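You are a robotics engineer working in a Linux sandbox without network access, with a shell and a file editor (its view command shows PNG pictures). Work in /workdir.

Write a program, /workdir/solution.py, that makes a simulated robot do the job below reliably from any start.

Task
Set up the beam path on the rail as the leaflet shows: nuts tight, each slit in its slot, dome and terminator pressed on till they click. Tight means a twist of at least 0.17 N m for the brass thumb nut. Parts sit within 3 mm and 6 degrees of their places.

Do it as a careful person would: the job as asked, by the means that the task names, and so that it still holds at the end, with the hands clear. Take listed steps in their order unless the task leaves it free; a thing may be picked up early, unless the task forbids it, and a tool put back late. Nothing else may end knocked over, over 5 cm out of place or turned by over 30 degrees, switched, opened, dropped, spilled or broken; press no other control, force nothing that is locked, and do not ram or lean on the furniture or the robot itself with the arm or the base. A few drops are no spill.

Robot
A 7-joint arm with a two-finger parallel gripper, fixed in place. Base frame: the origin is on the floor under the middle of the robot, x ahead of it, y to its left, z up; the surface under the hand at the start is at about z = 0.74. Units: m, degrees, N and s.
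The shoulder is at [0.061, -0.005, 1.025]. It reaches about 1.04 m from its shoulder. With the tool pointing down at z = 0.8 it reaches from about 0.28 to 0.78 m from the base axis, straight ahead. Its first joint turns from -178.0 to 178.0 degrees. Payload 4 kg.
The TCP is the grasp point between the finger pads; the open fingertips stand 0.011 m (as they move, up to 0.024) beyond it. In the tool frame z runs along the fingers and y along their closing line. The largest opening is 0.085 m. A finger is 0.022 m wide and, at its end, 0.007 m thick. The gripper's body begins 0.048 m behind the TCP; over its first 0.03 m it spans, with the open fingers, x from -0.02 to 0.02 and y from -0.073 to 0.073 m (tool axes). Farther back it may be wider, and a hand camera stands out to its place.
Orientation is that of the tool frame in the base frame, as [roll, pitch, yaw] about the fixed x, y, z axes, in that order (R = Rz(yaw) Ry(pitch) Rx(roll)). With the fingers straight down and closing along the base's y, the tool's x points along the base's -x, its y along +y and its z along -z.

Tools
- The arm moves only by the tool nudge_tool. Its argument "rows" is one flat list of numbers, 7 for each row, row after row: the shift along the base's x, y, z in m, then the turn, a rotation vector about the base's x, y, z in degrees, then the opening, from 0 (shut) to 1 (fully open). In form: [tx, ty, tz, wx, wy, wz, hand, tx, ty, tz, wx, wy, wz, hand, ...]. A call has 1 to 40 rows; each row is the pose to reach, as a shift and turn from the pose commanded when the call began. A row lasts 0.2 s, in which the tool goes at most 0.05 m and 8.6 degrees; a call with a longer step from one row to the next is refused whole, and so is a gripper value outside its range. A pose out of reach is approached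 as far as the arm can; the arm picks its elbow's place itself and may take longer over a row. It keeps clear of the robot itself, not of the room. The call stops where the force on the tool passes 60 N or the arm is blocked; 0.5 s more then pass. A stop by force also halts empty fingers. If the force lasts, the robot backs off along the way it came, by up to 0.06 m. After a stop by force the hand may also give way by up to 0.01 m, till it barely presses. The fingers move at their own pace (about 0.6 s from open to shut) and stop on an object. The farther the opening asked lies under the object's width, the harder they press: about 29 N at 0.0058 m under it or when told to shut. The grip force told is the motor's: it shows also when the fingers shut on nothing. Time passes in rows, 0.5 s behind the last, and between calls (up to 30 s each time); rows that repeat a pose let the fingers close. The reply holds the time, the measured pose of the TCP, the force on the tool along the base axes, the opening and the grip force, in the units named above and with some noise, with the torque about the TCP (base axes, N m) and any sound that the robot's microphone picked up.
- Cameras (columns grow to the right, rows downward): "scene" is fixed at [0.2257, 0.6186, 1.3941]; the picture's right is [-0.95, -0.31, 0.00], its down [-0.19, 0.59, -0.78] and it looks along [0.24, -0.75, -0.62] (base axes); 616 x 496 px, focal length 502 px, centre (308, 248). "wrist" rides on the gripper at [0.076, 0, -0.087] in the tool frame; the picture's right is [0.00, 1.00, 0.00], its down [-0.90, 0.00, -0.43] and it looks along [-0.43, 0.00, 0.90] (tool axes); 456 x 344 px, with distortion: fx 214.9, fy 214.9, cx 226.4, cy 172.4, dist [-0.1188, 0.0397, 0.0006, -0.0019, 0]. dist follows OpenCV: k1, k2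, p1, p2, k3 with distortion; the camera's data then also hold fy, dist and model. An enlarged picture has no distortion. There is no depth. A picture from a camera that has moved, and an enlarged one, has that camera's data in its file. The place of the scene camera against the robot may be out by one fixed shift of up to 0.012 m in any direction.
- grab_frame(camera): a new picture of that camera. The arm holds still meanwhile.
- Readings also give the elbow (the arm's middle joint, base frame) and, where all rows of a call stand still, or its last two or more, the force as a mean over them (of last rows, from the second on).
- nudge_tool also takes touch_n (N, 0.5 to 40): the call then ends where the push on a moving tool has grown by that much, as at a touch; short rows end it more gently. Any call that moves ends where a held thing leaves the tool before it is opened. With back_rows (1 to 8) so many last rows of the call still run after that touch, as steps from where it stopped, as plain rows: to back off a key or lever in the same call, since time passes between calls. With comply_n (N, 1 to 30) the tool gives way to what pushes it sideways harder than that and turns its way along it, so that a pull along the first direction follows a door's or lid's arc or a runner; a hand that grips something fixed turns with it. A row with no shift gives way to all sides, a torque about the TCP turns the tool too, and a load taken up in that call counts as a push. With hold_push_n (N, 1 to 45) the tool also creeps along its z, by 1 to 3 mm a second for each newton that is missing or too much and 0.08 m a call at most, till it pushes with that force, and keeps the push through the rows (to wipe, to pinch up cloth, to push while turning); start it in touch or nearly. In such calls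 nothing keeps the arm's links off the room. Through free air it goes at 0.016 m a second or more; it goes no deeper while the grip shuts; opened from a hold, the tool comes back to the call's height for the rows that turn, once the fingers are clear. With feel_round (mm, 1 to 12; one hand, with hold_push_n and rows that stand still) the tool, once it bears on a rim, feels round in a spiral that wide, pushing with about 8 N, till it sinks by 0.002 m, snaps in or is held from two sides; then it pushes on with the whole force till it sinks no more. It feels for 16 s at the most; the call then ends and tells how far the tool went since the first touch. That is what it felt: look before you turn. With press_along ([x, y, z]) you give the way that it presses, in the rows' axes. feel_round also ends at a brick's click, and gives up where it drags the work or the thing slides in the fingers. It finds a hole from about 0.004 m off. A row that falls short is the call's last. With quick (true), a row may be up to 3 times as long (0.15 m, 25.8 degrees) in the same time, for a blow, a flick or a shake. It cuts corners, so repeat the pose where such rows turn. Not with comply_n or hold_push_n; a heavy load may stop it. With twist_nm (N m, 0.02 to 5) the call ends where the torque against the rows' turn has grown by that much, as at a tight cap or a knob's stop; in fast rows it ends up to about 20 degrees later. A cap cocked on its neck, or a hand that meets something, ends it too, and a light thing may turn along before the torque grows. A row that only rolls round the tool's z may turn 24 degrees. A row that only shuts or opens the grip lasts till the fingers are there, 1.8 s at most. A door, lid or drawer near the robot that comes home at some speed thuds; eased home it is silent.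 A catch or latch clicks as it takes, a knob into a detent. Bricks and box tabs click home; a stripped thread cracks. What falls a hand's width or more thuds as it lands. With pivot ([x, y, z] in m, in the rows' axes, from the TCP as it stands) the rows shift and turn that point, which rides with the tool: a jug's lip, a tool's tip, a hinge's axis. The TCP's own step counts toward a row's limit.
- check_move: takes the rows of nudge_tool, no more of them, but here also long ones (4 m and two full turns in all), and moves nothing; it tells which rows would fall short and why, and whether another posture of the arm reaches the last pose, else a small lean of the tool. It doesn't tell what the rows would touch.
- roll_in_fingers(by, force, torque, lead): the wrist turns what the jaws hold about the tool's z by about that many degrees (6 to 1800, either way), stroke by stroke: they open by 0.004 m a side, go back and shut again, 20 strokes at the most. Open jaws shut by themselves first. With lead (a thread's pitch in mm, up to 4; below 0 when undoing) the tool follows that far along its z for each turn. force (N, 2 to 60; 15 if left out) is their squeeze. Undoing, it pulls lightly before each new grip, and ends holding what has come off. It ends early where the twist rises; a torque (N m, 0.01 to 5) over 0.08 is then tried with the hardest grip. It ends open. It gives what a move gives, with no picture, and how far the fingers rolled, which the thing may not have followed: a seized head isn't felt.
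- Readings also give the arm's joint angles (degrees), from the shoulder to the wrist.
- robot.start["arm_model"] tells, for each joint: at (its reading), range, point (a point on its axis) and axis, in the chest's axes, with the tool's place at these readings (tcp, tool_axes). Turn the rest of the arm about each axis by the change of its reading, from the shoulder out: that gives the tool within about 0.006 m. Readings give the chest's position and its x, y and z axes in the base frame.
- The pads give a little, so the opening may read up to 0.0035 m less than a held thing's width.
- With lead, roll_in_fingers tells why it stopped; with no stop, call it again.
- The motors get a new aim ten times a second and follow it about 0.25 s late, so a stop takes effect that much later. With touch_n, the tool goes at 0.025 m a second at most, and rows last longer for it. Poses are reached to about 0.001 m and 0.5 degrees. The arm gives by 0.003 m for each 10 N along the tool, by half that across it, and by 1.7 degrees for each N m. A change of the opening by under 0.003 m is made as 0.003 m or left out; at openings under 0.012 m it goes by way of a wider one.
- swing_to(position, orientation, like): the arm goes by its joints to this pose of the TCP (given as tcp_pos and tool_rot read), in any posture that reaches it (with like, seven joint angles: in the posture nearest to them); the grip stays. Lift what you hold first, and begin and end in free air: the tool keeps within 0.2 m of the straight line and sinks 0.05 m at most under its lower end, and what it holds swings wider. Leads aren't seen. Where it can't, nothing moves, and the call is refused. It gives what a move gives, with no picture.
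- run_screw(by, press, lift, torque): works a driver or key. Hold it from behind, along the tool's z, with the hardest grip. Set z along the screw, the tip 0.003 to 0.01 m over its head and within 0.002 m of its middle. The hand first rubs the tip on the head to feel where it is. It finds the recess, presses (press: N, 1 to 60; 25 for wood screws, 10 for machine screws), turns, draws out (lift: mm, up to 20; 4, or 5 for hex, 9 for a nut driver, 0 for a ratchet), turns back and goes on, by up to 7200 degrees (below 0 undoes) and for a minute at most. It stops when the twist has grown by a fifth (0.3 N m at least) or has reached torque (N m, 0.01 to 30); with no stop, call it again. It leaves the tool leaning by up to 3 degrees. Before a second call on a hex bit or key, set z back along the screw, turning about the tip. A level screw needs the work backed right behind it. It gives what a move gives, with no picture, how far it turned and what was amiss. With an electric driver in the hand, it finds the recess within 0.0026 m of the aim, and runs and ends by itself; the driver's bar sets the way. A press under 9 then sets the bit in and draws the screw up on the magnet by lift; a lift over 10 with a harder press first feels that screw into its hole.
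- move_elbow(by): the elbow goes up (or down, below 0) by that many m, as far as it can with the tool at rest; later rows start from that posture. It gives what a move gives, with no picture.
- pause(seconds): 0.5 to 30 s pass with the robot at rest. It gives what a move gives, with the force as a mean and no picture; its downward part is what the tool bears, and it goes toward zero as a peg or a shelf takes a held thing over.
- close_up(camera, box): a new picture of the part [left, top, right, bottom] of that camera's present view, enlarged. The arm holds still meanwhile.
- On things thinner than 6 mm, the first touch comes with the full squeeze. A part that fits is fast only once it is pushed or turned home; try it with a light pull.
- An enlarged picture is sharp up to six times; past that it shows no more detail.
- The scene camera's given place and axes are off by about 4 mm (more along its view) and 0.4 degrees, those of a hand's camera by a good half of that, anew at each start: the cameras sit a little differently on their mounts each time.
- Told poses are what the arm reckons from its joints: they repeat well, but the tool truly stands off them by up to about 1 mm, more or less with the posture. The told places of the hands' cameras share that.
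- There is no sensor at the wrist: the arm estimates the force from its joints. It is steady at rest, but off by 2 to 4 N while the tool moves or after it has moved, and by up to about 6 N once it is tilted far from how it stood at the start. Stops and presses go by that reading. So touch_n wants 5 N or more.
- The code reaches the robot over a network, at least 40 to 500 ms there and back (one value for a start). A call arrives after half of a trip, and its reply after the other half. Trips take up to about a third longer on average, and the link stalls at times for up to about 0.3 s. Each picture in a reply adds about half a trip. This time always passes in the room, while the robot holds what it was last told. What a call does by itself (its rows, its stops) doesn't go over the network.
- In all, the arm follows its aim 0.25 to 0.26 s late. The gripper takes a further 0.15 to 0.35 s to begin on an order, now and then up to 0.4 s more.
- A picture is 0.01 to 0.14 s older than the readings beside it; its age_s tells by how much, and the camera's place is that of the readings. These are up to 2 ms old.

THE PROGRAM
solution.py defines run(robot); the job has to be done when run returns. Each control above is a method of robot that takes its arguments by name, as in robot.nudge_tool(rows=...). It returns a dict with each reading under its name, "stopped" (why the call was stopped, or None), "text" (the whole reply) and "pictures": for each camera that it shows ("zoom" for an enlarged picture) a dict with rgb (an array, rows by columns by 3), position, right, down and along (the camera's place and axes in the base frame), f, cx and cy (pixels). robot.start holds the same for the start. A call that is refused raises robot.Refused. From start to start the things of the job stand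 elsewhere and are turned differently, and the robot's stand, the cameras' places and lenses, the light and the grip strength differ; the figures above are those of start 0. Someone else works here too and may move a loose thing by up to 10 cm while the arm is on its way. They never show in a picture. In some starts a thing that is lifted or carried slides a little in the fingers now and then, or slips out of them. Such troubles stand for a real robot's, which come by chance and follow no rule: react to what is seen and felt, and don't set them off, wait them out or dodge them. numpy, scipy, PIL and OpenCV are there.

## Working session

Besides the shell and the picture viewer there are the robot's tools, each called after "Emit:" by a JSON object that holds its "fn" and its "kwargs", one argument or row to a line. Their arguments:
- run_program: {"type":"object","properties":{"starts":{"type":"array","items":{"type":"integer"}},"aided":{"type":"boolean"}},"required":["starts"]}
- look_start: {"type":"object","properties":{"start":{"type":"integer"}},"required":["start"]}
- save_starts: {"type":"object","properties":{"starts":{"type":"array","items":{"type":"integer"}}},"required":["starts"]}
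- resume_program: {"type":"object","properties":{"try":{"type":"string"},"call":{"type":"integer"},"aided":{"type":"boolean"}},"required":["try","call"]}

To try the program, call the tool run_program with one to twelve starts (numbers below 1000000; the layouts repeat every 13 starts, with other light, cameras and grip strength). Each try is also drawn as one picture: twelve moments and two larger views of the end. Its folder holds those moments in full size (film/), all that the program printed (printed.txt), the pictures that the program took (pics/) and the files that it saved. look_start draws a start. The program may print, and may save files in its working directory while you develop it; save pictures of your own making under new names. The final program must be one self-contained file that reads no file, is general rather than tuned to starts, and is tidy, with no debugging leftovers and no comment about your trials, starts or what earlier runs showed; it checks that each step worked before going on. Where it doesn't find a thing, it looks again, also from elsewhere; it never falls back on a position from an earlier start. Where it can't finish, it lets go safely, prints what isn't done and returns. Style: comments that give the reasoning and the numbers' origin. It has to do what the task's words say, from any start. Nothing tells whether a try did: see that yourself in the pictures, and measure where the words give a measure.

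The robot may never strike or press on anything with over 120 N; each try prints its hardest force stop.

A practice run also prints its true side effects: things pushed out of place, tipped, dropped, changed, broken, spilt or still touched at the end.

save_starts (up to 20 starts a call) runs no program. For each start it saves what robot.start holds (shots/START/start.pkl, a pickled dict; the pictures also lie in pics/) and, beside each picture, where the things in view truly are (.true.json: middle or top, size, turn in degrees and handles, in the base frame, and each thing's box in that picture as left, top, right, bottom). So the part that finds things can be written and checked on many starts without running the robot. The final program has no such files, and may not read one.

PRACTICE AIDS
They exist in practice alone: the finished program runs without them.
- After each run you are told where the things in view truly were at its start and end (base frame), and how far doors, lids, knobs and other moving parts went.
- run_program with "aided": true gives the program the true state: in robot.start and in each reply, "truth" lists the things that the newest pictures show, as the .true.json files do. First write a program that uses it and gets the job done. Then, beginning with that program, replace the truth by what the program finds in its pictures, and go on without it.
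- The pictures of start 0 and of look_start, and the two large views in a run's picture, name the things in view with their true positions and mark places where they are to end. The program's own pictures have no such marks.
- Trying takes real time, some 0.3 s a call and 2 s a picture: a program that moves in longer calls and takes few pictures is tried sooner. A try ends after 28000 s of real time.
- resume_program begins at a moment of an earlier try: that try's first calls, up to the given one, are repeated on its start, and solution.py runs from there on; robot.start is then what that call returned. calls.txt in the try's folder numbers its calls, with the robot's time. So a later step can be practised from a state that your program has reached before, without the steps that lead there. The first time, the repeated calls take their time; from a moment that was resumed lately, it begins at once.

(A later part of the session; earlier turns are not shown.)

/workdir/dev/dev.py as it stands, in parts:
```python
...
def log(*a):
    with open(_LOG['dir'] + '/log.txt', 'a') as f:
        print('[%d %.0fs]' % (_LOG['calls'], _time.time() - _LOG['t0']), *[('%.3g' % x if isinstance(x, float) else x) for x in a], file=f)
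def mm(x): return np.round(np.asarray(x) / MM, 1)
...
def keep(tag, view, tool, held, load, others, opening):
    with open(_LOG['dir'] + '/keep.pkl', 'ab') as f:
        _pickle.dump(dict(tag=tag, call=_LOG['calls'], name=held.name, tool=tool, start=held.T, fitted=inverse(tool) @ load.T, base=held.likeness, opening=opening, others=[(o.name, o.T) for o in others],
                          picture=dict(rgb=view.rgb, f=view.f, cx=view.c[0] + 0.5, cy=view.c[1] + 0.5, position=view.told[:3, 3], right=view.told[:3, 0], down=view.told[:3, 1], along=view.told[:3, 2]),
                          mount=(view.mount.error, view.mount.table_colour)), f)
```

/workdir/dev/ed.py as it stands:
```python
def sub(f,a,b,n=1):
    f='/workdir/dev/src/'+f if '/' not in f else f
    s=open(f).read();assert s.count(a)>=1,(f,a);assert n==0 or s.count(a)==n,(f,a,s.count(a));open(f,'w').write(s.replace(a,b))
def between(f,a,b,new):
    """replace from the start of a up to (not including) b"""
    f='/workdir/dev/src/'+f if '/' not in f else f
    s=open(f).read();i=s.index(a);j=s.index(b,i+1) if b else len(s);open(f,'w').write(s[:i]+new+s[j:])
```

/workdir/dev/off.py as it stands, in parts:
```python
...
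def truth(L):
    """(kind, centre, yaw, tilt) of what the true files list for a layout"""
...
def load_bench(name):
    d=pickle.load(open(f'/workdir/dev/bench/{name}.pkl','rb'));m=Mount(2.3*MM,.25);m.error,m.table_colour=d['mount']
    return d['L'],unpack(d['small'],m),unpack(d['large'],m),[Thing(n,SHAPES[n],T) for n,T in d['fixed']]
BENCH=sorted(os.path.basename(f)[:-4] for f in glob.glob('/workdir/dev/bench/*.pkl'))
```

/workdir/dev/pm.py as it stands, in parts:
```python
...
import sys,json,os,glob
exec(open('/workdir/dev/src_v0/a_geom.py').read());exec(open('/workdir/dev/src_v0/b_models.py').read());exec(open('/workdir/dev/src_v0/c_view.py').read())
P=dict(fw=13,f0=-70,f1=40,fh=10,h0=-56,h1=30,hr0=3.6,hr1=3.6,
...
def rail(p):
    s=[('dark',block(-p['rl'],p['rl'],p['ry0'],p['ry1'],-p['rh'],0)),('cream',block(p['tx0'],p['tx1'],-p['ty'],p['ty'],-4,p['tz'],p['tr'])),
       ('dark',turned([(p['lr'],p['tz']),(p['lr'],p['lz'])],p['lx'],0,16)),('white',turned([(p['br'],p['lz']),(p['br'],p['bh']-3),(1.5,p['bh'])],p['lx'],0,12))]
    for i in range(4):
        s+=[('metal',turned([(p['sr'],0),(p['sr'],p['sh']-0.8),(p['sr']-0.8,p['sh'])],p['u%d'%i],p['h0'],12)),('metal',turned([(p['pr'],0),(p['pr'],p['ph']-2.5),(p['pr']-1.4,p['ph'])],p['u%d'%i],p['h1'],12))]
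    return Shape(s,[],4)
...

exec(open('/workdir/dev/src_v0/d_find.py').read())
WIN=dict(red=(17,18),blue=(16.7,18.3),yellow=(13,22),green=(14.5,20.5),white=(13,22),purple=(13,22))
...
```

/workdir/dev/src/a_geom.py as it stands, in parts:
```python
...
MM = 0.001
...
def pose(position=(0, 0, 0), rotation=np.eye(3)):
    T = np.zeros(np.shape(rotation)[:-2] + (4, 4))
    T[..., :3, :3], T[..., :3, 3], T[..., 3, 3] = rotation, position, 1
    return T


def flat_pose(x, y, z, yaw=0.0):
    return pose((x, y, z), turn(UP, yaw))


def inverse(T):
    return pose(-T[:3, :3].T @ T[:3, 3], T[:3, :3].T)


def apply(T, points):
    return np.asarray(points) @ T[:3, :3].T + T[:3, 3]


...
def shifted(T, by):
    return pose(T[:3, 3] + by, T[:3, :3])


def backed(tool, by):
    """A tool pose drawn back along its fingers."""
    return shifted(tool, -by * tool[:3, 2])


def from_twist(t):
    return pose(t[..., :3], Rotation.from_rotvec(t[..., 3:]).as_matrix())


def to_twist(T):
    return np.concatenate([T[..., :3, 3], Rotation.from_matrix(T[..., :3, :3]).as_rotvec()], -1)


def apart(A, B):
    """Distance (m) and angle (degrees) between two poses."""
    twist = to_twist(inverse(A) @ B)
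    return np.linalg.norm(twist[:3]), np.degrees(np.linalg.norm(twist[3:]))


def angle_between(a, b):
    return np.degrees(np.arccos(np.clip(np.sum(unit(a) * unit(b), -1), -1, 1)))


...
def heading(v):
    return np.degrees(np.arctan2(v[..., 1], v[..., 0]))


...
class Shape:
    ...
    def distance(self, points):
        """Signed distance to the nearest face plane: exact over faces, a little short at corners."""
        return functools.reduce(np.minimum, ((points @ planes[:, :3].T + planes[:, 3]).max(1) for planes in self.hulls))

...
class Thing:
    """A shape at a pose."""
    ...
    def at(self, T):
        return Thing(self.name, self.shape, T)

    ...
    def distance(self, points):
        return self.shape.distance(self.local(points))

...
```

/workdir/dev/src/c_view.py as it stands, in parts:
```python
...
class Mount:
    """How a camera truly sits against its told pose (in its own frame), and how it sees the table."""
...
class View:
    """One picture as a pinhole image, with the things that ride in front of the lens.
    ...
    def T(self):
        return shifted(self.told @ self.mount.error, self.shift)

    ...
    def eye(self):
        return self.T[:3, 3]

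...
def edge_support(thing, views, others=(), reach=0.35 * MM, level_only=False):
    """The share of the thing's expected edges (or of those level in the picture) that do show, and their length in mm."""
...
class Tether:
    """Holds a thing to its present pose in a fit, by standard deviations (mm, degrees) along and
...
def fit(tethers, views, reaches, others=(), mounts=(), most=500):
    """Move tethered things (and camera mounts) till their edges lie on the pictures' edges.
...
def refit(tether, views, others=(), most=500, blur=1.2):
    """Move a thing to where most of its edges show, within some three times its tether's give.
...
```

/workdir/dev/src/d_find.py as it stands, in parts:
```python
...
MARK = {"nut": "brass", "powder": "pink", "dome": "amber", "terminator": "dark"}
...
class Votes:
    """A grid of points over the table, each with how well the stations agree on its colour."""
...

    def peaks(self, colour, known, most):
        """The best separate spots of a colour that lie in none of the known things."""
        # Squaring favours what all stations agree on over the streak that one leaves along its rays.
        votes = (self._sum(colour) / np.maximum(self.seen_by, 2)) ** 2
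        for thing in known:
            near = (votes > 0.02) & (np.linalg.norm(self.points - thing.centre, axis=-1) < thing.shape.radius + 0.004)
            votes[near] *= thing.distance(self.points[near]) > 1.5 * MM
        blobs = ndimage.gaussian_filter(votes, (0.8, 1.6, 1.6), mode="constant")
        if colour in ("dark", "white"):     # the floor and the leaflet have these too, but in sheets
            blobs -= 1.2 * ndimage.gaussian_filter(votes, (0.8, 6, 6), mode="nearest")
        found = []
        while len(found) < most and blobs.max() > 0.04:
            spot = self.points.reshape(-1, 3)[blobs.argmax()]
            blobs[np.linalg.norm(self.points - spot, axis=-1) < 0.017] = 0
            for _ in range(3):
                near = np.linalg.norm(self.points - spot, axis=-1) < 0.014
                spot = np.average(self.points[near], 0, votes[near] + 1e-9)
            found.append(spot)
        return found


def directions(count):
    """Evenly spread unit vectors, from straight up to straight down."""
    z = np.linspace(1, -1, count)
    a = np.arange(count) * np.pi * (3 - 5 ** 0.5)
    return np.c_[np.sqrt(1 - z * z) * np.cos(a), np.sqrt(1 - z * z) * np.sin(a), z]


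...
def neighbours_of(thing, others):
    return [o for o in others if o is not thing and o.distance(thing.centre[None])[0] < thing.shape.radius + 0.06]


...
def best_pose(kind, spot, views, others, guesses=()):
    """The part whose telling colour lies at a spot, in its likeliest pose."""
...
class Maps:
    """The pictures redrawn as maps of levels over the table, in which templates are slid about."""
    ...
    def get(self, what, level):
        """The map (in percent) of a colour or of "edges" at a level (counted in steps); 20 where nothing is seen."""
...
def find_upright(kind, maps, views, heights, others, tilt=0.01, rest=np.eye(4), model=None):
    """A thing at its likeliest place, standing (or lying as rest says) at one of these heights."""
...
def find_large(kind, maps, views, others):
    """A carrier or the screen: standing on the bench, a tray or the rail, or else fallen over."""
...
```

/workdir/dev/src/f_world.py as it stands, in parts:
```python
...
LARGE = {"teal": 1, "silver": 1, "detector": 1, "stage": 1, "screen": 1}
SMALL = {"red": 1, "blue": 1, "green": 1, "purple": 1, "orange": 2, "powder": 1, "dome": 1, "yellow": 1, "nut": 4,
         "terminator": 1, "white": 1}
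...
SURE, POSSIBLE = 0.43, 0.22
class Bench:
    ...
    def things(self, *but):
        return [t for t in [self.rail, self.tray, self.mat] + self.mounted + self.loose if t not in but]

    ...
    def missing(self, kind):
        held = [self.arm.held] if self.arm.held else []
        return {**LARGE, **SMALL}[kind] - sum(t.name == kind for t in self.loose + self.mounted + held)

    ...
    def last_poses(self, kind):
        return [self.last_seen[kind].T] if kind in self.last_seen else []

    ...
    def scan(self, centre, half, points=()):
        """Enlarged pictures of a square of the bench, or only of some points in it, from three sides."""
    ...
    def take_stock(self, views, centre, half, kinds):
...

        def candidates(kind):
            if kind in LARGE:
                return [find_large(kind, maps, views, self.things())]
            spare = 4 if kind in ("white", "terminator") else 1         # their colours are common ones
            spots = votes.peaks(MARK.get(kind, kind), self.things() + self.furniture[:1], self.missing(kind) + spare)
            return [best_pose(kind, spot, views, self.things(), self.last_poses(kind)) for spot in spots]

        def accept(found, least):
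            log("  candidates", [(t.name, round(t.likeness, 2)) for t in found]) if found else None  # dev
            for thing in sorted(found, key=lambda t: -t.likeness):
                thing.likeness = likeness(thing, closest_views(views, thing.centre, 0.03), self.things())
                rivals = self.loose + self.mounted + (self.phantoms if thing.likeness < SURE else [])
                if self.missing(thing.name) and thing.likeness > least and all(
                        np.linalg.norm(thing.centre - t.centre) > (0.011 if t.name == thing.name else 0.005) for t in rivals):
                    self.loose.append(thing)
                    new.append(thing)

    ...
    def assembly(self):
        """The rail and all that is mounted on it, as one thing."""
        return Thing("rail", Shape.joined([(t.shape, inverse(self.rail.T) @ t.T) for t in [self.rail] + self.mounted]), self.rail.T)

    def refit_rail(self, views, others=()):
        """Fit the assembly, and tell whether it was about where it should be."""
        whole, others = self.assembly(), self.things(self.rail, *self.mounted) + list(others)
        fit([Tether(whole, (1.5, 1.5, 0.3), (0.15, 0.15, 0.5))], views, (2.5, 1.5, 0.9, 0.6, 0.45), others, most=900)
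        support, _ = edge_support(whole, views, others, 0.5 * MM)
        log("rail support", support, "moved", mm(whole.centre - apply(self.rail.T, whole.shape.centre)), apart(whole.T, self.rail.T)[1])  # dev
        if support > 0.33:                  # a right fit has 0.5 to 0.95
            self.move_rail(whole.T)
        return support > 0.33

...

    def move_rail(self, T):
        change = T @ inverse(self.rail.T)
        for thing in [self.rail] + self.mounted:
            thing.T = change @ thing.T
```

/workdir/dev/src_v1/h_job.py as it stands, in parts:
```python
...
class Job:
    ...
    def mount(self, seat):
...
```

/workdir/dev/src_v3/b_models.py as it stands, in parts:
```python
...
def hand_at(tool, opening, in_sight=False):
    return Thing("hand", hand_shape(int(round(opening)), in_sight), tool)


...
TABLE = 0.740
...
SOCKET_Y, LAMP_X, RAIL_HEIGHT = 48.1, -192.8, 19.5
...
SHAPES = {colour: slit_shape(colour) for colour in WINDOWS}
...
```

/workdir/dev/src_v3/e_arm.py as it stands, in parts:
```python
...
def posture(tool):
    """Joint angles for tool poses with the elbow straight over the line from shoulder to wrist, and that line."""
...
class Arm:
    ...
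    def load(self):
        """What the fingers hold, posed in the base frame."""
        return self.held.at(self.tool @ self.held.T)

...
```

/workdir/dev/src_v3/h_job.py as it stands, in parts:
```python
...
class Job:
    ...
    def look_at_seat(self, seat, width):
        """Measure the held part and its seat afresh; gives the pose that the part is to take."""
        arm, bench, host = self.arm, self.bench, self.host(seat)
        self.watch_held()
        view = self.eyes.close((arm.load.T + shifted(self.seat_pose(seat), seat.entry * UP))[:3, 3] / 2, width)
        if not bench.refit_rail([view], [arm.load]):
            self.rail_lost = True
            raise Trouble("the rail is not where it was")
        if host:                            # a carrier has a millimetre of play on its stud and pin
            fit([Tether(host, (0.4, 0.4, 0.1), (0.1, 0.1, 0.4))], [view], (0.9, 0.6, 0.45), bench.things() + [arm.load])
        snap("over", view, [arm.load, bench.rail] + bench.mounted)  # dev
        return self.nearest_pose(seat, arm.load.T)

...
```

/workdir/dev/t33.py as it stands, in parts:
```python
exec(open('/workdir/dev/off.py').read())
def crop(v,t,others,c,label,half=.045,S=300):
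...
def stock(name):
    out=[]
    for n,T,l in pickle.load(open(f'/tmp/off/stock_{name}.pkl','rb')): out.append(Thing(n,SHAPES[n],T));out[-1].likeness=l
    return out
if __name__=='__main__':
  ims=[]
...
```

View /workdir/pics/m.png

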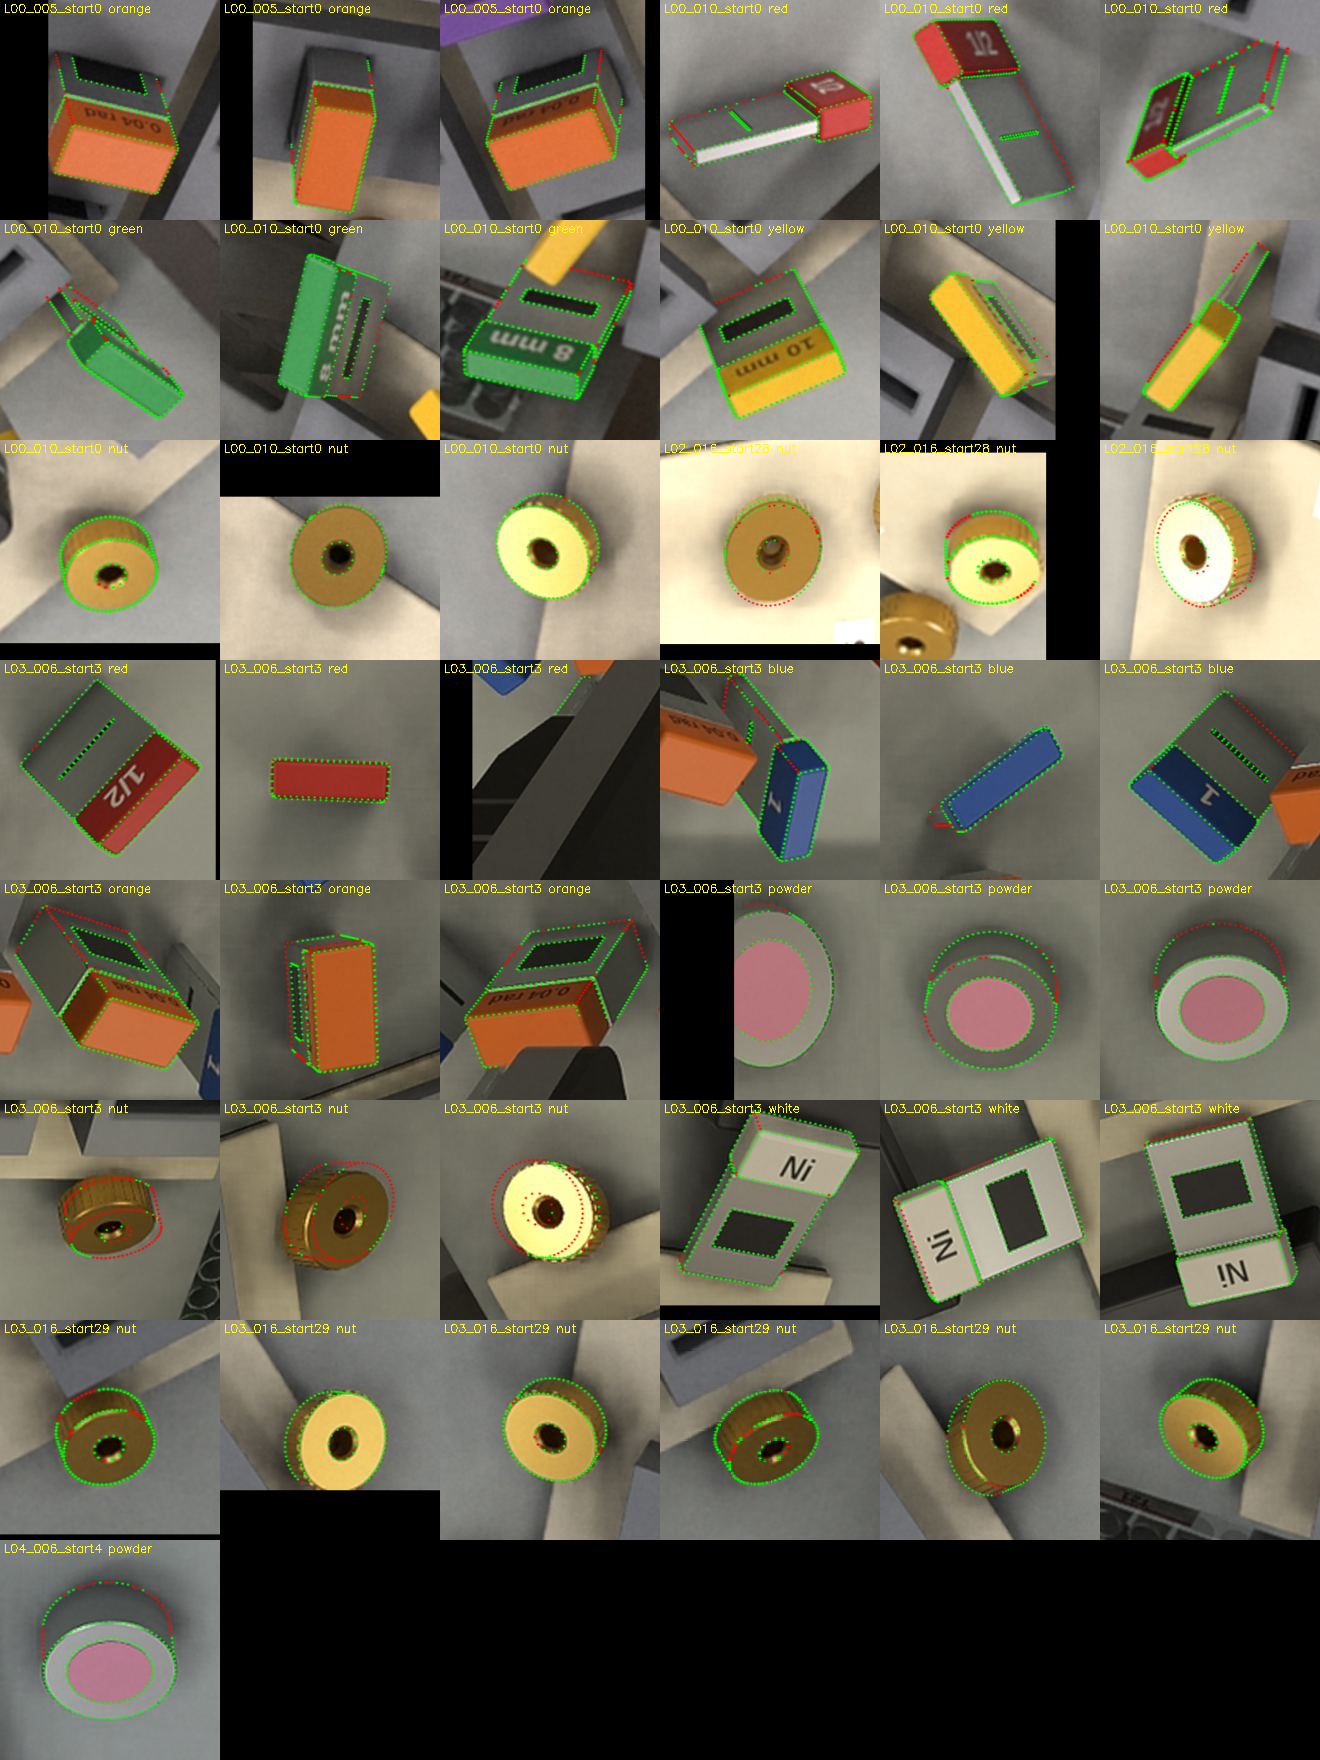

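```bash
cd /workdir && cat > dev/t34.py <<'EOF'
__name__='x';exec(open('/workdir/dev/t33.py').read())
for n in BENCH:
    L,V,W,fx=load_bench(n);s=stock(n);E={True:[],False:[]}
    for k,c,yaw,tilt in truth(L):
        o=[t for t in s if t.name==k and t.likeness>.4]
        if o: E[k in SMALL].append(min((t.centre-c for t in o),key=np.linalg.norm))
    print(n,'small',mm(np.median(E[True],0)),'large',mm(np.median(E[False],0)) if E[False] else '', 'mount',mm(V[0].mount.error[:3,3]),np.degrees(to_twist(V[0].mount.error)[3:]).round(2))
for n in('L02_016_start28','L03_006_start3'):
    L,V,W,fx=load_bench(n);s=stock(n);ref=[t for t in stock([m for m in BENCH if m[:3]==n[:3]][-1]) if t.name=='nut']
    c0=fx[1].centre;votes=Votes(V,np.r_[c0[:2]-.27,TABLE+.003],np.r_[c0[:2]+.27,TABLE+.11])
    for sp in votes.peaks('brass',fx[:3]+[t for t in s if t.name not in('nut','white','terminator')],10):
        t=best_pose('nut',sp,V,fx[:3]);print(n,sp,min(np.linalg.norm(sp-r.centre) for r in ref).round(3),round(t.likeness,2))
EOF
python3 dev/t34.py
```

```text
L00_005_start0 small [-1.  -0.2  0.3] large  mount [ 1.8 -0.8 -2.6] [ 0.16  0.02 -0.05]
L00_010_start0 small [-0.8 -0.5  0.1] large [-1.5 -0.4  1.4] mount [ 2.7 -1.1 -2.1] [ 0.15 -0.11  0.02]
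L00_017_start39 small [1.3 0.1 0. ] large [0.3 0.8 0.4] mount [-0.4 -1.3  0.3] [-0.19 -0.12  0.09]
L01_005_start1 small [0.3 0.5 0. ] large  mount [-3.  -0.1 -1.5] [ 0.06 -0.09 -0.05]
L01_016_start27 small [-0.3 -0.4 -0. ] large [-1.   0.2  0.3] mount [ 1.4 -1.8  0.7] [-0.07  0.05  0.09]
L02_006_start2 small [0.1 0.4 0.5] large  mount [-1.7  0.7 -2.6] [0.03 0.15 0.03]
L02_016_start28 small [ 0.2 -0.8  0.2] large [ 0.2  0.5 -0.2] mount [0.6 0.1 0. ] [-0.46 -0.03  0.15]
L02_017_start41 small [0.4 0.3 0.2] large [-0.3  1.2  1.1] mount [ 0.  -1.1  5. ] [-0.25 -0.17 -0.08]
L03_006_start3 small [-1.3 -0.   0.3] large  mount [-0.1  2.4 -3. ] [0.13 0.05 0.26]
L03_016_start29 small [-1.  -0.1 -0. ] large [-1.2  0.3  0.4] mount [ 0.3 -2.2  0.4] [-0.28  0.03  0.1 ]
L03_017_start42 small [ 1.  -1.1  0.2] large [0.6 0.3 1. ] mount [ 1.1 -0.8  4.3] [-0.25 -0.06  0.2 ]
L04_006_start4 small [0.2 0.  0.3] large  mount [ 1.2 -0.8  1.3] [-0.12 -0.14 -0.08]
L04_016_start30 small [-0.7 -1.2  0.1] large [-0.2 -0.4 -0.2] mount [-0.1 -0.6  2.2] [-0.24 -0.44 -0.1 ]
L04_017_start43 small [-0.9 -0.   0. ] large [-0.6  0.6 -0.1] mount [ 0.   1.4 -2.1] [-0.15  0.   -0.01]
L05_006_start5 small [-0.2  0.3  0.4] large  mount [ 0.9 -1.8  1.1] [-0.29  0.01 -0.  ]
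L06_006_start6 small [0.2 0.7 0.4] large  mount [1.9 1.1 1.8] [-0.08  0.34 -0.14]
L06_017_start45 small [ 0.1 -0.7 -0.2] large [0.2 0.2 0.1] mount [ 0.7 -1.7  3.8] [-0.14 -0.01  0.23]
L07_005_start7 small [-0.1  0.1  0. ] large  mount [-2.1 -1.1 -0.6] [-0.04  0.07 -0.39]
L08_006_start8 small [-0.  -0.8  0.4] large  mount [-1.4 -1.3 -0.5] [-0.03 -0.25 -0.01]
L09_006_start9 small [0.2 0.2 0.4] large  mount [-2.4 -2.4  4.1] [ 0.14  0.01 -0.01]
L10_006_start10 small [0.1 0.2 0.3] large  mount [-0.2  0.9 -1.4] [0.04 0.15 0.19]
L11_006_start11 small [-0.4  0.1  0.5] large  mount [-1.4 -0.5 -2.6] [0.04 0.01 0.07]
L12_006_start12 small [ 0.1 -0.1  0.4] large  mount [ 0.4 -1.  -3.8] [ 0.03 -0.01  0.1 ]
L02_016_start28 [ 0.295 -0.395  0.761] 0.006 0.72
L02_016_start28 [ 0.282 -0.548  0.753] 0.004 0.68
L02_016_start28 [ 0.294 -0.395  0.766] 0.01 0.73
L02_016_start28 [ 0.291 -0.394  0.756] 0.003 0.71
L02_016_start28 [ 0.279 -0.489  0.749] 0.002 0.56
L02_016_start28 [ 0.28 -0.55  0.75] 0.003 0.68
L02_016_start28 [ 0.321 -0.543  0.759] 0.004 0.49
L02_016_start28 [ 0.286 -0.36   0.791] 0.05 0.09
L02_016_start28 [ 0.283 -0.548  0.76 ] 0.01 0.66
L02_016_start28 [ 0.277 -0.491  0.759] 0.011 0.53
L03_006_start3 [ 0.375 -0.506  0.763] 0.007 0.68
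L03_006_start3 [ 0.458 -0.618  0.76 ] 0.006 0.73
L03_006_start3 [ 0.371 -0.447  0.762] 0.007 0.72
L03_006_start3 [ 0.369 -0.444  0.761] 0.007 0.71
L03_006_start3 [ 0.457 -0.624  0.754] 0.004 0.71
L03_006_start3 [ 0.372 -0.507  0.761] 0.006 0.71
L03_006_start3 [ 0.373 -0.506  0.77 ] 0.015 0.71
L03_006_start3 [ 0.456 -0.616  0.767] 0.012 0.73
L03_006_start3 [ 0.374 -0.446  0.77 ] 0.015 0.34
L03_006_start3 [ 0.526 -0.628  0.752] 0.006 0.51
```

```bash
cd /workdir && cat > /tmp/e4.py <<'EOF'
exec(open('/workdir/dev/ed.py').read())
between('f_world.py','''        def candidates(kind):''','''        def accept(''','''        def candidates(kind):
            if kind in LARGE:
                return [find_large(kind, maps, views, self.things())]
            found, spare = [], 5 if kind in ("white", "terminator") else 2      # their colours are common ones
            for spot in votes.peaks(MARK.get(kind, kind), self.things() + self.furniture[:1]):
                sure = [t for t in found if t.likeness > SURE + 0.05]
                if len(sure) == self.missing(kind) or len(found) - len(sure) > spare:
                    break
                if all(t.distance(spot[None])[0] > 0.006 for t in sure + self.loose if t.name == kind):
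                    found.append(best_pose(kind, spot, views, self.things() + sure, self.last_poses(kind)))
            return found

''')
between('d_find.py','''    def peaks(self''','''        # Squaring''','''    def peaks(self, colour, known):
        """The separate spots of a colour that lie in none of the known things, the best first."""
''')
between('d_find.py','''        found = []
        while len(found) < most and blobs''','''def directions''','''        while blobs.max() > 0.04:
            spot = self.points.reshape(-1, 3)[blobs.argmax()]
            near = np.nonzero(np.linalg.norm(self.points - spot, axis=-1) < 0.025)
            points = self.points[near]
            blobs[near] *= np.linalg.norm(points - spot, axis=1) > 0.017
            for _ in range(3):
                spot = np.average(points, 0, votes[near] * (np.linalg.norm(points - spot, axis=1) < 0.014) + 1e-9)
            yield spot


''')
# rail, host and held fits
between('f_world.py','''    def refit_rail(''','''    def move_rail''','''    def refit_rail(self, views, others=(), give=1.2):
        """Fit the assembly, and tell whether it was within some times the give (mm) of where it should be."""
        whole, others = self.assembly(), self.things(self.rail, *self.mounted) + list(others)
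        # The room in height and tilt is for the error of the arm's told pose, which differs with the posture.
        refit(Tether(whole, (give, give, 0.35), (0.1, 0.1, give / 3)), views, others, 900, give)
        support, _ = edge_support(whole, views, others, 0.5 * MM)
        log("rail support", support, "moved", mm(whole.centre - apply(self.rail.T, whole.shape.centre)), apart(whole.T, self.rail.T)[1])  # dev
        if support > 0.33:                  # a right fit has 0.5 to 0.95
            self.move_rail(whole.T)
        return support > 0.33

    def find_rail(self):
        """Find the rail again after it was shifted."""
        centre, whole = self.rail.centre, self.assembly()
        views = self.scan(centre, 0.24)
        maps = Maps(views, centre[:2] - 0.2, centre[:2] + 0.2, 4 * MM)
        found = find_upright("rail", maps, views, [self.rail.T[2, 3]], self.loose, model=whole.shape)
        log("find rail", found.likeness, mm(found.centre - whole.centre))  # dev
        if found.likeness > POSSIBLE:
            self.move_rail(found.T)
        self.refit_rail(views)

''')
EOF
python3 /tmp/e4.py; grep -n "rail support\|STATE\|TROUBLE\|find rail" runs/016_start28/log.txt | tail -42 | head -30; ls runs/016_start28/state*
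```

```text
268:[356 842s] rail support 0.187 moved [0.1 0.2 0.1] 0.46
269:[356 842s] TROUBLE the rail is not where it was
274:[408 922s] find rail 0.0737 [12.   3.4 -6.3]
275:[408 932s] rail support 0.124 moved [ 0.2 -0.1  0.2] 0.126
282:[418 963s] rail support 0.192 moved [-0.3  0.2 -0. ] 0.209
283:[418 963s] TROUBLE the rail is not where it was
286:[462 1012s] find rail 0.0701 [11.9  3.4 -6.3]
287:[462 1020s] rail support 0.126 moved [ 0.4 -0.   0.2] 0.0596
294:[473 1054s] rail support 0.19 moved [-0.2  0.3  0. ] 0.366
295:[473 1054s] TROUBLE the rail is not where it was
298:[518 1110s] find rail 0.0621 [ 1.   4.8 -6.3]
299:[518 1124s] rail support 0.125 moved [-0.2  0.2 -0.3] 0.685
306:[529 1161s] rail support 0.194 moved [0.9 0.8 0.1] 0.638
307:[529 1161s] TROUBLE the rail is not where it was
311:[575 1231s] find rail 0.0583 [ 8.8 -1.7 -6.3]
312:[575 1247s] rail support 0.161 moved [ 0.5  0.9 -0.4] 0.321
319:[586 1287s] rail support 0.187 moved [-0.3  0.6  0.1] 0.29
320:[586 1287s] TROUBLE the rail is not where it was
325:[632 1347s] find rail 0.0699 [12.2  3.6 -6.3]
326:[632 1363s] rail support 0.125 moved [0.1 0.  0.2] 0.0751
333:[643 1400s] rail support 0.171 moved [-0.3  0.4 -0. ] 0.476
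334:[643 1400s] TROUBLE the rail is not where it was
337:[688 1456s] find rail 0.0601 [ 0.9  4.4 -6.3]
338:[688 1471s] rail support 0.128 moved [-0.2  0.1 -0.5] 0.676
345:[699 1506s] rail support 0.191 moved [-0.6  0.6 -0.1] 0.362
346:[699 1506s] TROUBLE the rail is not where it was
349:[744 1564s] find rail 0.0616 [-0.2  4.2 -6.3]
350:[744 1581s] rail support 0.127 moved [-0.1  0.2 -0.5] 0.594
357:[755 1621s] rail support 0.203 moved [0.6 0.4 0.1] 0.676
358:[755 1621s] TROUBLE the rail is not where it was
runs/016_start28/state082.pkl
runs/016_start28/state100.pkl
runs/016_start28/state118.pkl
runs/016_start28/state137.pkl
runs/016_start28/state156.pkl
runs/016_start28/state177.pkl
runs/016_start28/state196.pkl
runs/016_start28/state212.pkl
runs/016_start28/state239.pkl
runs/016_start28/state242.pkl
runs/016_start28/state258.pkl
runs/016_start28/state279.pkl
runs/016_start28/state304.pkl
runs/016_start28/state328.pkl
runs/016_start28/state331.pkl
runs/016_start28/state346.pkl
```

```bash
cd /workdir && python3 -c "
import pickle,glob,numpy as np
for r in('016_start28','016_start29'):
  for f in sorted(glob.glob(f'runs/{r}/state*.pkl')):
    d=pickle.load(open(f,'rb'));R=d['fixed'][0][1][:3,:3];print(f[-20:],'%.1e'%np.abs(R.T@R-np.eye(3)).max(),d['fixed'][0][1][2,3].round(4),np.degrees(R[2,:2]).round(2))
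"
```

```text
start28/state082.pkl 1.1e-15 0.7595 [-0.05  0.01]
start28/state100.pkl 3.4e-14 0.7593 [0.06 0.16]
start28/state118.pkl 9.1e-13 0.7592 [-0.06  0.19]
start28/state137.pkl 2.5e-11 0.7592 [-0.12  0.18]
start28/state156.pkl 6.7e-10 0.759 [-0.13  0.18]
start28/state177.pkl 1.8e-08 0.7591 [-0.09  0.15]
start28/state196.pkl 4.9e-07 0.759 [-0.09  0.1 ]
start28/state212.pkl 4.9e-07 0.759 [-0.09  0.1 ]
start28/state239.pkl 1.3e-05 0.7589 [-0.13  0.06]
start28/state242.pkl 1.3e-05 0.7589 [-0.13  0.06]
start28/state258.pkl 1.3e-05 0.7589 [-0.13  0.06]
start28/state279.pkl 3.5e-04 0.759 [-0.08  0.13]
start28/state304.pkl 9.6e-03 0.7589 [0.02 0.1 ]
start28/state328.pkl 2.9e-01 0.7585 [ 0.18 -0.07]
start28/state331.pkl 2.9e-01 0.7585 [ 0.18 -0.07]
start28/state346.pkl 2.9e-01 0.7585 [ 0.18 -0.07]
start29/state062.pkl 8.9e-16 0.7596 [-0.02 -0.02]
start29/state080.pkl 3.2e-14 0.7594 [0.04 0.11]
start29/state098.pkl 8.5e-13 0.7593 [0.05 0.18]
start29/state117.pkl 2.3e-11 0.7592 [-0.1   0.21]
start29/state135.pkl 6.2e-10 0.7594 [0.05 0.24]
start29/state155.pkl 1.7e-08 0.7593 [0.09 0.18]
start29/state174.pkl 4.5e-07 0.7591 [0.05 0.22]
start29/state186.pkl 4.5e-07 0.7591 [0.05 0.22]
start29/state205.pkl 1.2e-05 0.7591 [0.   0.22]
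start29/state219.pkl 1.2e-05 0.7591 [0.   0.22]
start29/state238.pkl 3.3e-04 0.7593 [0.05 0.42]
start29/state256.pkl 8.9e-03 0.7593 [0.08 0.31]
start29/state291.pkl 2.1e-01 0.7597 [-0.07  0.25]
start29/state300.pkl 2.1e-01 0.7597 [-0.07  0.25]
start29/state316.pkl 2.1e-01 0.7597 [-0.07  0.25]
start29/state324.pkl 2.1e-01 0.7597 [-0.07  0.25]
start29/state339.pkl 2.1e-01 0.7597 [-0.07  0.25]
start29/state346.pkl 2.1e-01 0.7597 [-0.07  0.25]
start29/state362.pkl 2.1e-01 0.7597 [-0.07  0.25]
start29/state369.pkl 2.1e-01 0.7597 [-0.07  0.25]
start29/state403.pkl 2.1e-01 0.7597 [-0.07  0.25]
start29/state406.pkl 2.1e-01 0.7597 [-0.07  0.25]
start29/state436.pkl 2.1e-01 0.7597 [-0.07  0.25]
start29/state443.pkl 2.1e-01 0.7597 [-0.07  0.25]
```

```bash
cd /workdir && cat > /tmp/e5.py <<'EOF'
exec(open('/workdir/dev/ed.py').read())
sub('a_geom.py','''    return pose(-T[:3, :3].T @ T[:3, 3], T[:3, :3].T)''','''    return np.linalg.inv(T)                 # a mere transpose would triple rounding errors at each update of a pose''')
sub('f_world.py','''        # The room in height and tilt is for the error of the arm's told pose, which differs with the posture.
        refit(Tether(whole, (give, give, 0.35), (0.1, 0.1, give / 3)), views, others, 900, give)
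''','''        # It lies flat on the bench; the room in height and tilt is for the arm's told pose, which errs with the posture.
        whole.T = flat_pose(*whole.T[:2, 3], TABLE + RAIL_HEIGHT * MM, heading(whole.T[:3, 0]))
        refit(Tether(whole, (give, give, 0.5), (0.12, 0.12, give / 3)), views, others, 900, give)
''')
sub('h_job.py','''fit([Tether(host, (0.4, 0.4, 0.1), (0.1, 0.1, 0.4))], [view], (0.9, 0.6, 0.45), bench.things() + [arm.load])''','''fit([Tether(host, (0.4, 0.4, 0.1), (0.1, 0.1, 0.4))], [view], (0.7, 0.45), bench.things() + [arm.load])''')
EOF
python3 /tmp/e5.py; cat > dev/t35.py <<'EOF'
exec(open('/workdir/dev/off.py').read())
def kept(run):
    f=open(f'/workdir/runs/{run}/keep.pkl','rb');out=[]
    while True:
        try: out.append(pickle.load(f))
        except EOFError: return out
def setup(d):
    m=Mount(2.3*MM,.25);m.error,m.table_colour=d['mount'];v=View(d['picture'],m,[hand_at(d['tool'],d['opening'],True)])
    return v,[Thing(n,SHAPES[n],T) for n,T in d['others']]
if __name__=='__main__':
  rng=np.random.default_rng(1);S=eval(sys.argv[2]);res={}
  for run in sys.argv[1].split(','):
    for d in kept(run):
        if d['call']>250: continue
        v,others=setup(d);tool=d['tool'];pad=backed(tool,-0.016);ref=Thing(d['name'],SHAPES[d['name']],tool@d['fitted']);others=neighbours_of(ref,others)
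        row=[]
        for k in range(4):
            slide=np.r_[rng.uniform(-3,3)*MM,0,rng.uniform(-1,4)*MM,0,np.radians(rng.uniform(-10,10)),0]*(k>0)
            t=ref.at(pad@from_twist(-slide)@inverse(pad)@ref.T)
            refit(Tether(t,*S,pad),[v],others,300)
            e=(t.T[:3,3]-ref.T[:3,3])@tool[:3,:3]/MM
            row.append((np.linalg.norm(e),apart(t.T,ref.T)[1] if not t.shape.round else angle_between(t.T[:3,2],ref.T[:3,2]),edge_support(t,[v],others,.4*MM,True)[0]))
        res.setdefault(d['name'],[]).append(row)
        print(run[-2:],d['call'],d['name'],'%.2f'%edge_support(ref,[v],others,.4*MM,True)[0],' | '.join('%.1f %.1f %.2f'%r for r in row))
EOF
ls runs/*/keep.pkl; export OMP_NUM_THREADS=1 OPENBLAS_NUM_THREADS=1; python3 dev/t35.py 016_start28 "((2,.5,2),(.7,5,1))"
```

```text
runs/013_start0/keep.pkl
runs/014_start0/keep.pkl
runs/015_start0/keep.pkl
runs/016_start27/keep.pkl
runs/016_start28/keep.pkl
runs/016_start29/keep.pkl
28 88 silver 0.86 0.0 0.0 0.86 | 0.0 0.0 0.86 | 0.0 0.0 0.86 | 0.1 0.0 0.86
28 91 silver 0.83 0.1 0.0 0.84 | 0.1 0.0 0.84 | 0.1 0.0 0.84 | 0.1 0.0 0.84
28 94 silver 0.83 0.1 0.0 0.83 | 0.1 0.1 0.83 | 0.1 0.0 0.83 | 0.1 0.1 0.83
28 106 stage 0.76 0.0 0.0 0.76 | 0.3 0.1 0.76 | 0.1 0.1 0.76 | 0.0 0.0 0.76
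28 109 stage 0.72 0.0 0.0 0.72 | 0.2 0.1 0.72 | 0.0 0.0 0.72 | 0.1 0.0 0.72
28 112 stage 0.75 0.1 0.0 0.75 | 0.3 0.1 0.75 | 0.3 0.1 0.75 | 0.1 0.0 0.75
28 125 teal 0.80 0.1 0.0 0.80 | 0.1 0.0 0.80 | 0.0 0.0 0.80 | 0.1 0.0 0.80
28 128 teal 0.75 0.0 0.0 0.75 | 0.0 0.0 0.75 | 0.1 0.0 0.75 | 0.0 0.0 0.75
28 131 teal 0.78 0.0 0.0 0.78 | 0.1 0.0 0.79 | 0.0 0.0 0.78 | 0.1 0.0 0.79
28 144 detector 0.78 0.0 0.0 0.78 | 0.1 0.0 0.78 | 0.1 0.0 0.78 | 0.1 0.0 0.78
28 147 detector 0.84 0.1 0.0 0.84 | 0.1 0.0 0.84 | 0.1 0.0 0.84 | 0.1 0.0 0.84
28 150 detector 0.82 0.0 0.0 0.82 | 0.0 0.0 0.82 | 0.1 0.0 0.82 | 0.0 0.0 0.82
28 163 nut 0.91 0.1 0.0 0.91 | 0.5 0.6 0.90 | 0.1 0.2 0.91 | 0.9 0.6 0.90
28 167 nut 0.93 0.2 0.1 0.93 | 1.0 1.3 0.92 | 0.3 0.1 0.93 | 0.3 1.1 0.91
28 170 nut 0.93 0.1 0.1 0.93 | 0.8 0.4 0.93 | 0.8 0.8 0.93 | 1.3 0.7 0.92
28 183 nut 0.85 0.2 0.1 0.86 | 0.8 0.1 0.85 | 1.8 1.4 0.84 | 0.3 0.1 0.86
28 186 nut 0.90 0.3 0.7 0.91 | 0.1 0.6 0.91 | 0.2 0.6 0.91 | 0.6 0.6 0.90
28 189 nut 0.88 0.2 0.3 0.89 | 1.1 0.7 0.86 | 1.4 0.4 0.85 | 0.2 0.4 0.89
28 219 nut 0.80 0.1 0.2 0.79 | 0.9 1.9 0.82 | 1.9 2.7 0.80 | 0.6 1.7 0.81
28 223 nut 0.93 0.1 0.4 0.93 | 0.6 1.9 0.90 | 0.0 0.2 0.93 | 1.4 1.5 0.91
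28 226 nut 0.92 0.2 0.2 0.92 | 0.4 0.5 0.92 | 0.1 0.5 0.91 | 1.0 1.0 0.91
```

```bash
cd /workdir && sed -i "s/if d\['call'\]>250: continue/if d['name'] in ('silver','teal','stage','detector','nut') or (run[:3]=='016' and d['call']>315): continue/" dev/t35.py; export OMP_NUM_THREADS=1 OPENBLAS_NUM_THREADS=1; python3 dev/t35.py 013_start0,014_start0,015_start0,016_start28,016_start29 "((2,.5,2),(.7,5,1))"
```

```text
t0 167 powder 0.85 0.2 0.2 0.85 | 0.0 0.1 0.85 | 0.1 0.1 0.85 | 1.2 0.8 0.86
t0 170 powder 0.93 0.0 0.1 0.93 | 0.0 0.1 0.93 | 0.2 0.0 0.93 | 0.1 0.1 0.93
t0 173 powder 0.88 0.1 0.0 0.88 | 0.0 0.2 0.88 | 0.1 0.1 0.88 | 0.1 0.2 0.88
t0 185 dome 0.89 0.2 0.1 0.90 | 0.4 0.2 0.88 | 0.8 0.7 0.93 | 0.1 0.2 0.89
t0 188 dome 0.86 0.0 0.1 0.86 | 0.3 0.2 0.85 | 0.1 0.3 0.86 | 0.2 0.1 0.86
t0 191 dome 0.87 0.0 0.0 0.87 | 0.4 0.1 0.87 | 0.5 0.2 0.86 | 0.3 0.0 0.87
t0 224 screen 0.71 0.7 1.1 0.74 | 1.9 2.1 0.56 | 1.3 1.7 0.63 | 5.2 4.6 0.64
t0 227 screen 0.55 2.0 3.3 0.68 | 4.3 5.1 0.66 | 2.1 3.8 0.65 | 4.2 4.6 0.63
t0 230 screen 0.61 1.7 2.8 0.81 | 1.9 2.6 0.77 | 2.9 3.9 0.53 | 4.1 4.6 0.76
t0 242 terminator 0.69 0.1 0.2 0.69 | 1.1 0.3 0.69 | 0.4 0.3 0.68 | 1.1 0.2 0.69
t0 245 terminator 0.76 0.2 0.1 0.76 | 0.5 0.1 0.75 | 0.4 0.2 0.75 | 0.4 0.2 0.75
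t0 248 terminator 0.70 0.1 0.1 0.70 | 0.2 0.5 0.70 | 0.5 0.4 0.69 | 0.2 0.5 0.69
t0 167 orange 0.89 0.0 0.3 0.88 | 0.2 0.3 0.88 | 0.1 0.3 0.88 | 1.2 0.8 0.86
t0 170 orange 0.72 0.5 1.4 0.77 | 0.8 1.6 0.77 | 0.5 1.4 0.76 | 0.6 1.7 0.77
t0 173 orange 0.79 0.5 1.6 0.80 | 0.8 1.7 0.79 | 0.5 0.4 0.76 | 1.0 1.7 0.78
t0 185 dome 0.88 0.1 0.1 0.88 | 1.0 0.5 0.93 | 1.7 1.5 0.92 | 0.2 0.2 0.88
t0 188 dome 0.84 0.2 0.0 0.84 | 0.0 0.0 0.84 | 0.1 0.1 0.84 | 0.3 0.2 0.84
t0 191 dome 0.85 0.1 0.0 0.85 | 0.6 0.2 0.85 | 0.8 0.1 0.84 | 0.1 0.1 0.85
28 285 orange 0.88 0.2 0.4 0.88 | 1.0 0.9 0.90 | 1.7 0.8 0.85 | 0.0 0.3 0.88
28 288 orange 0.73 0.5 0.7 0.76 | 0.1 0.2 0.74 | 0.5 0.6 0.75 | 1.1 1.0 0.74
28 291 orange 0.76 0.1 0.1 0.76 | 0.1 0.2 0.76 | 0.4 1.1 0.79 | 0.3 0.3 0.75
28 310 red 0.86 0.2 0.1 0.86 | 0.6 0.3 0.86 | 0.4 0.1 0.86 | 0.5 0.2 0.86
28 313 red 0.89 0.1 0.1 0.88 | 0.5 0.2 0.88 | 0.7 0.3 0.88 | 0.0 0.1 0.88
29 244 orange 0.83 0.2 0.4 0.83 | 4.4 4.6 0.83 | 2.2 2.2 0.80 | 0.6 0.9 0.83
29 247 orange 0.84 0.1 0.1 0.84 | 0.5 1.0 0.81 | 0.6 0.1 0.81 | 0.2 0.2 0.84
29 250 orange 0.84 0.0 0.0 0.84 | 0.2 0.0 0.84 | 0.4 0.1 0.84 | 0.6 1.0 0.82
29 262 red 0.42 10.0 12.8 0.73 | 9.6 13.1 0.72 | 10.6 12.5 0.73 | 9.6 13.0 0.72
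29 266 red 0.56 0.1 0.1 0.56 | 12.7 15.1 0.53 | 8.9 12.7 0.82 | 9.1 12.4 0.82
29 269 red 0.60 9.8 12.7 0.82 | 9.9 12.7 0.82 | 9.6 12.8 0.82 | 9.4 12.9 0.81
29 277 red 0.38 5.5 0.3 0.64 | 5.8 0.9 0.66 | 5.2 1.0 0.68 | 5.2 0.6 0.68
```

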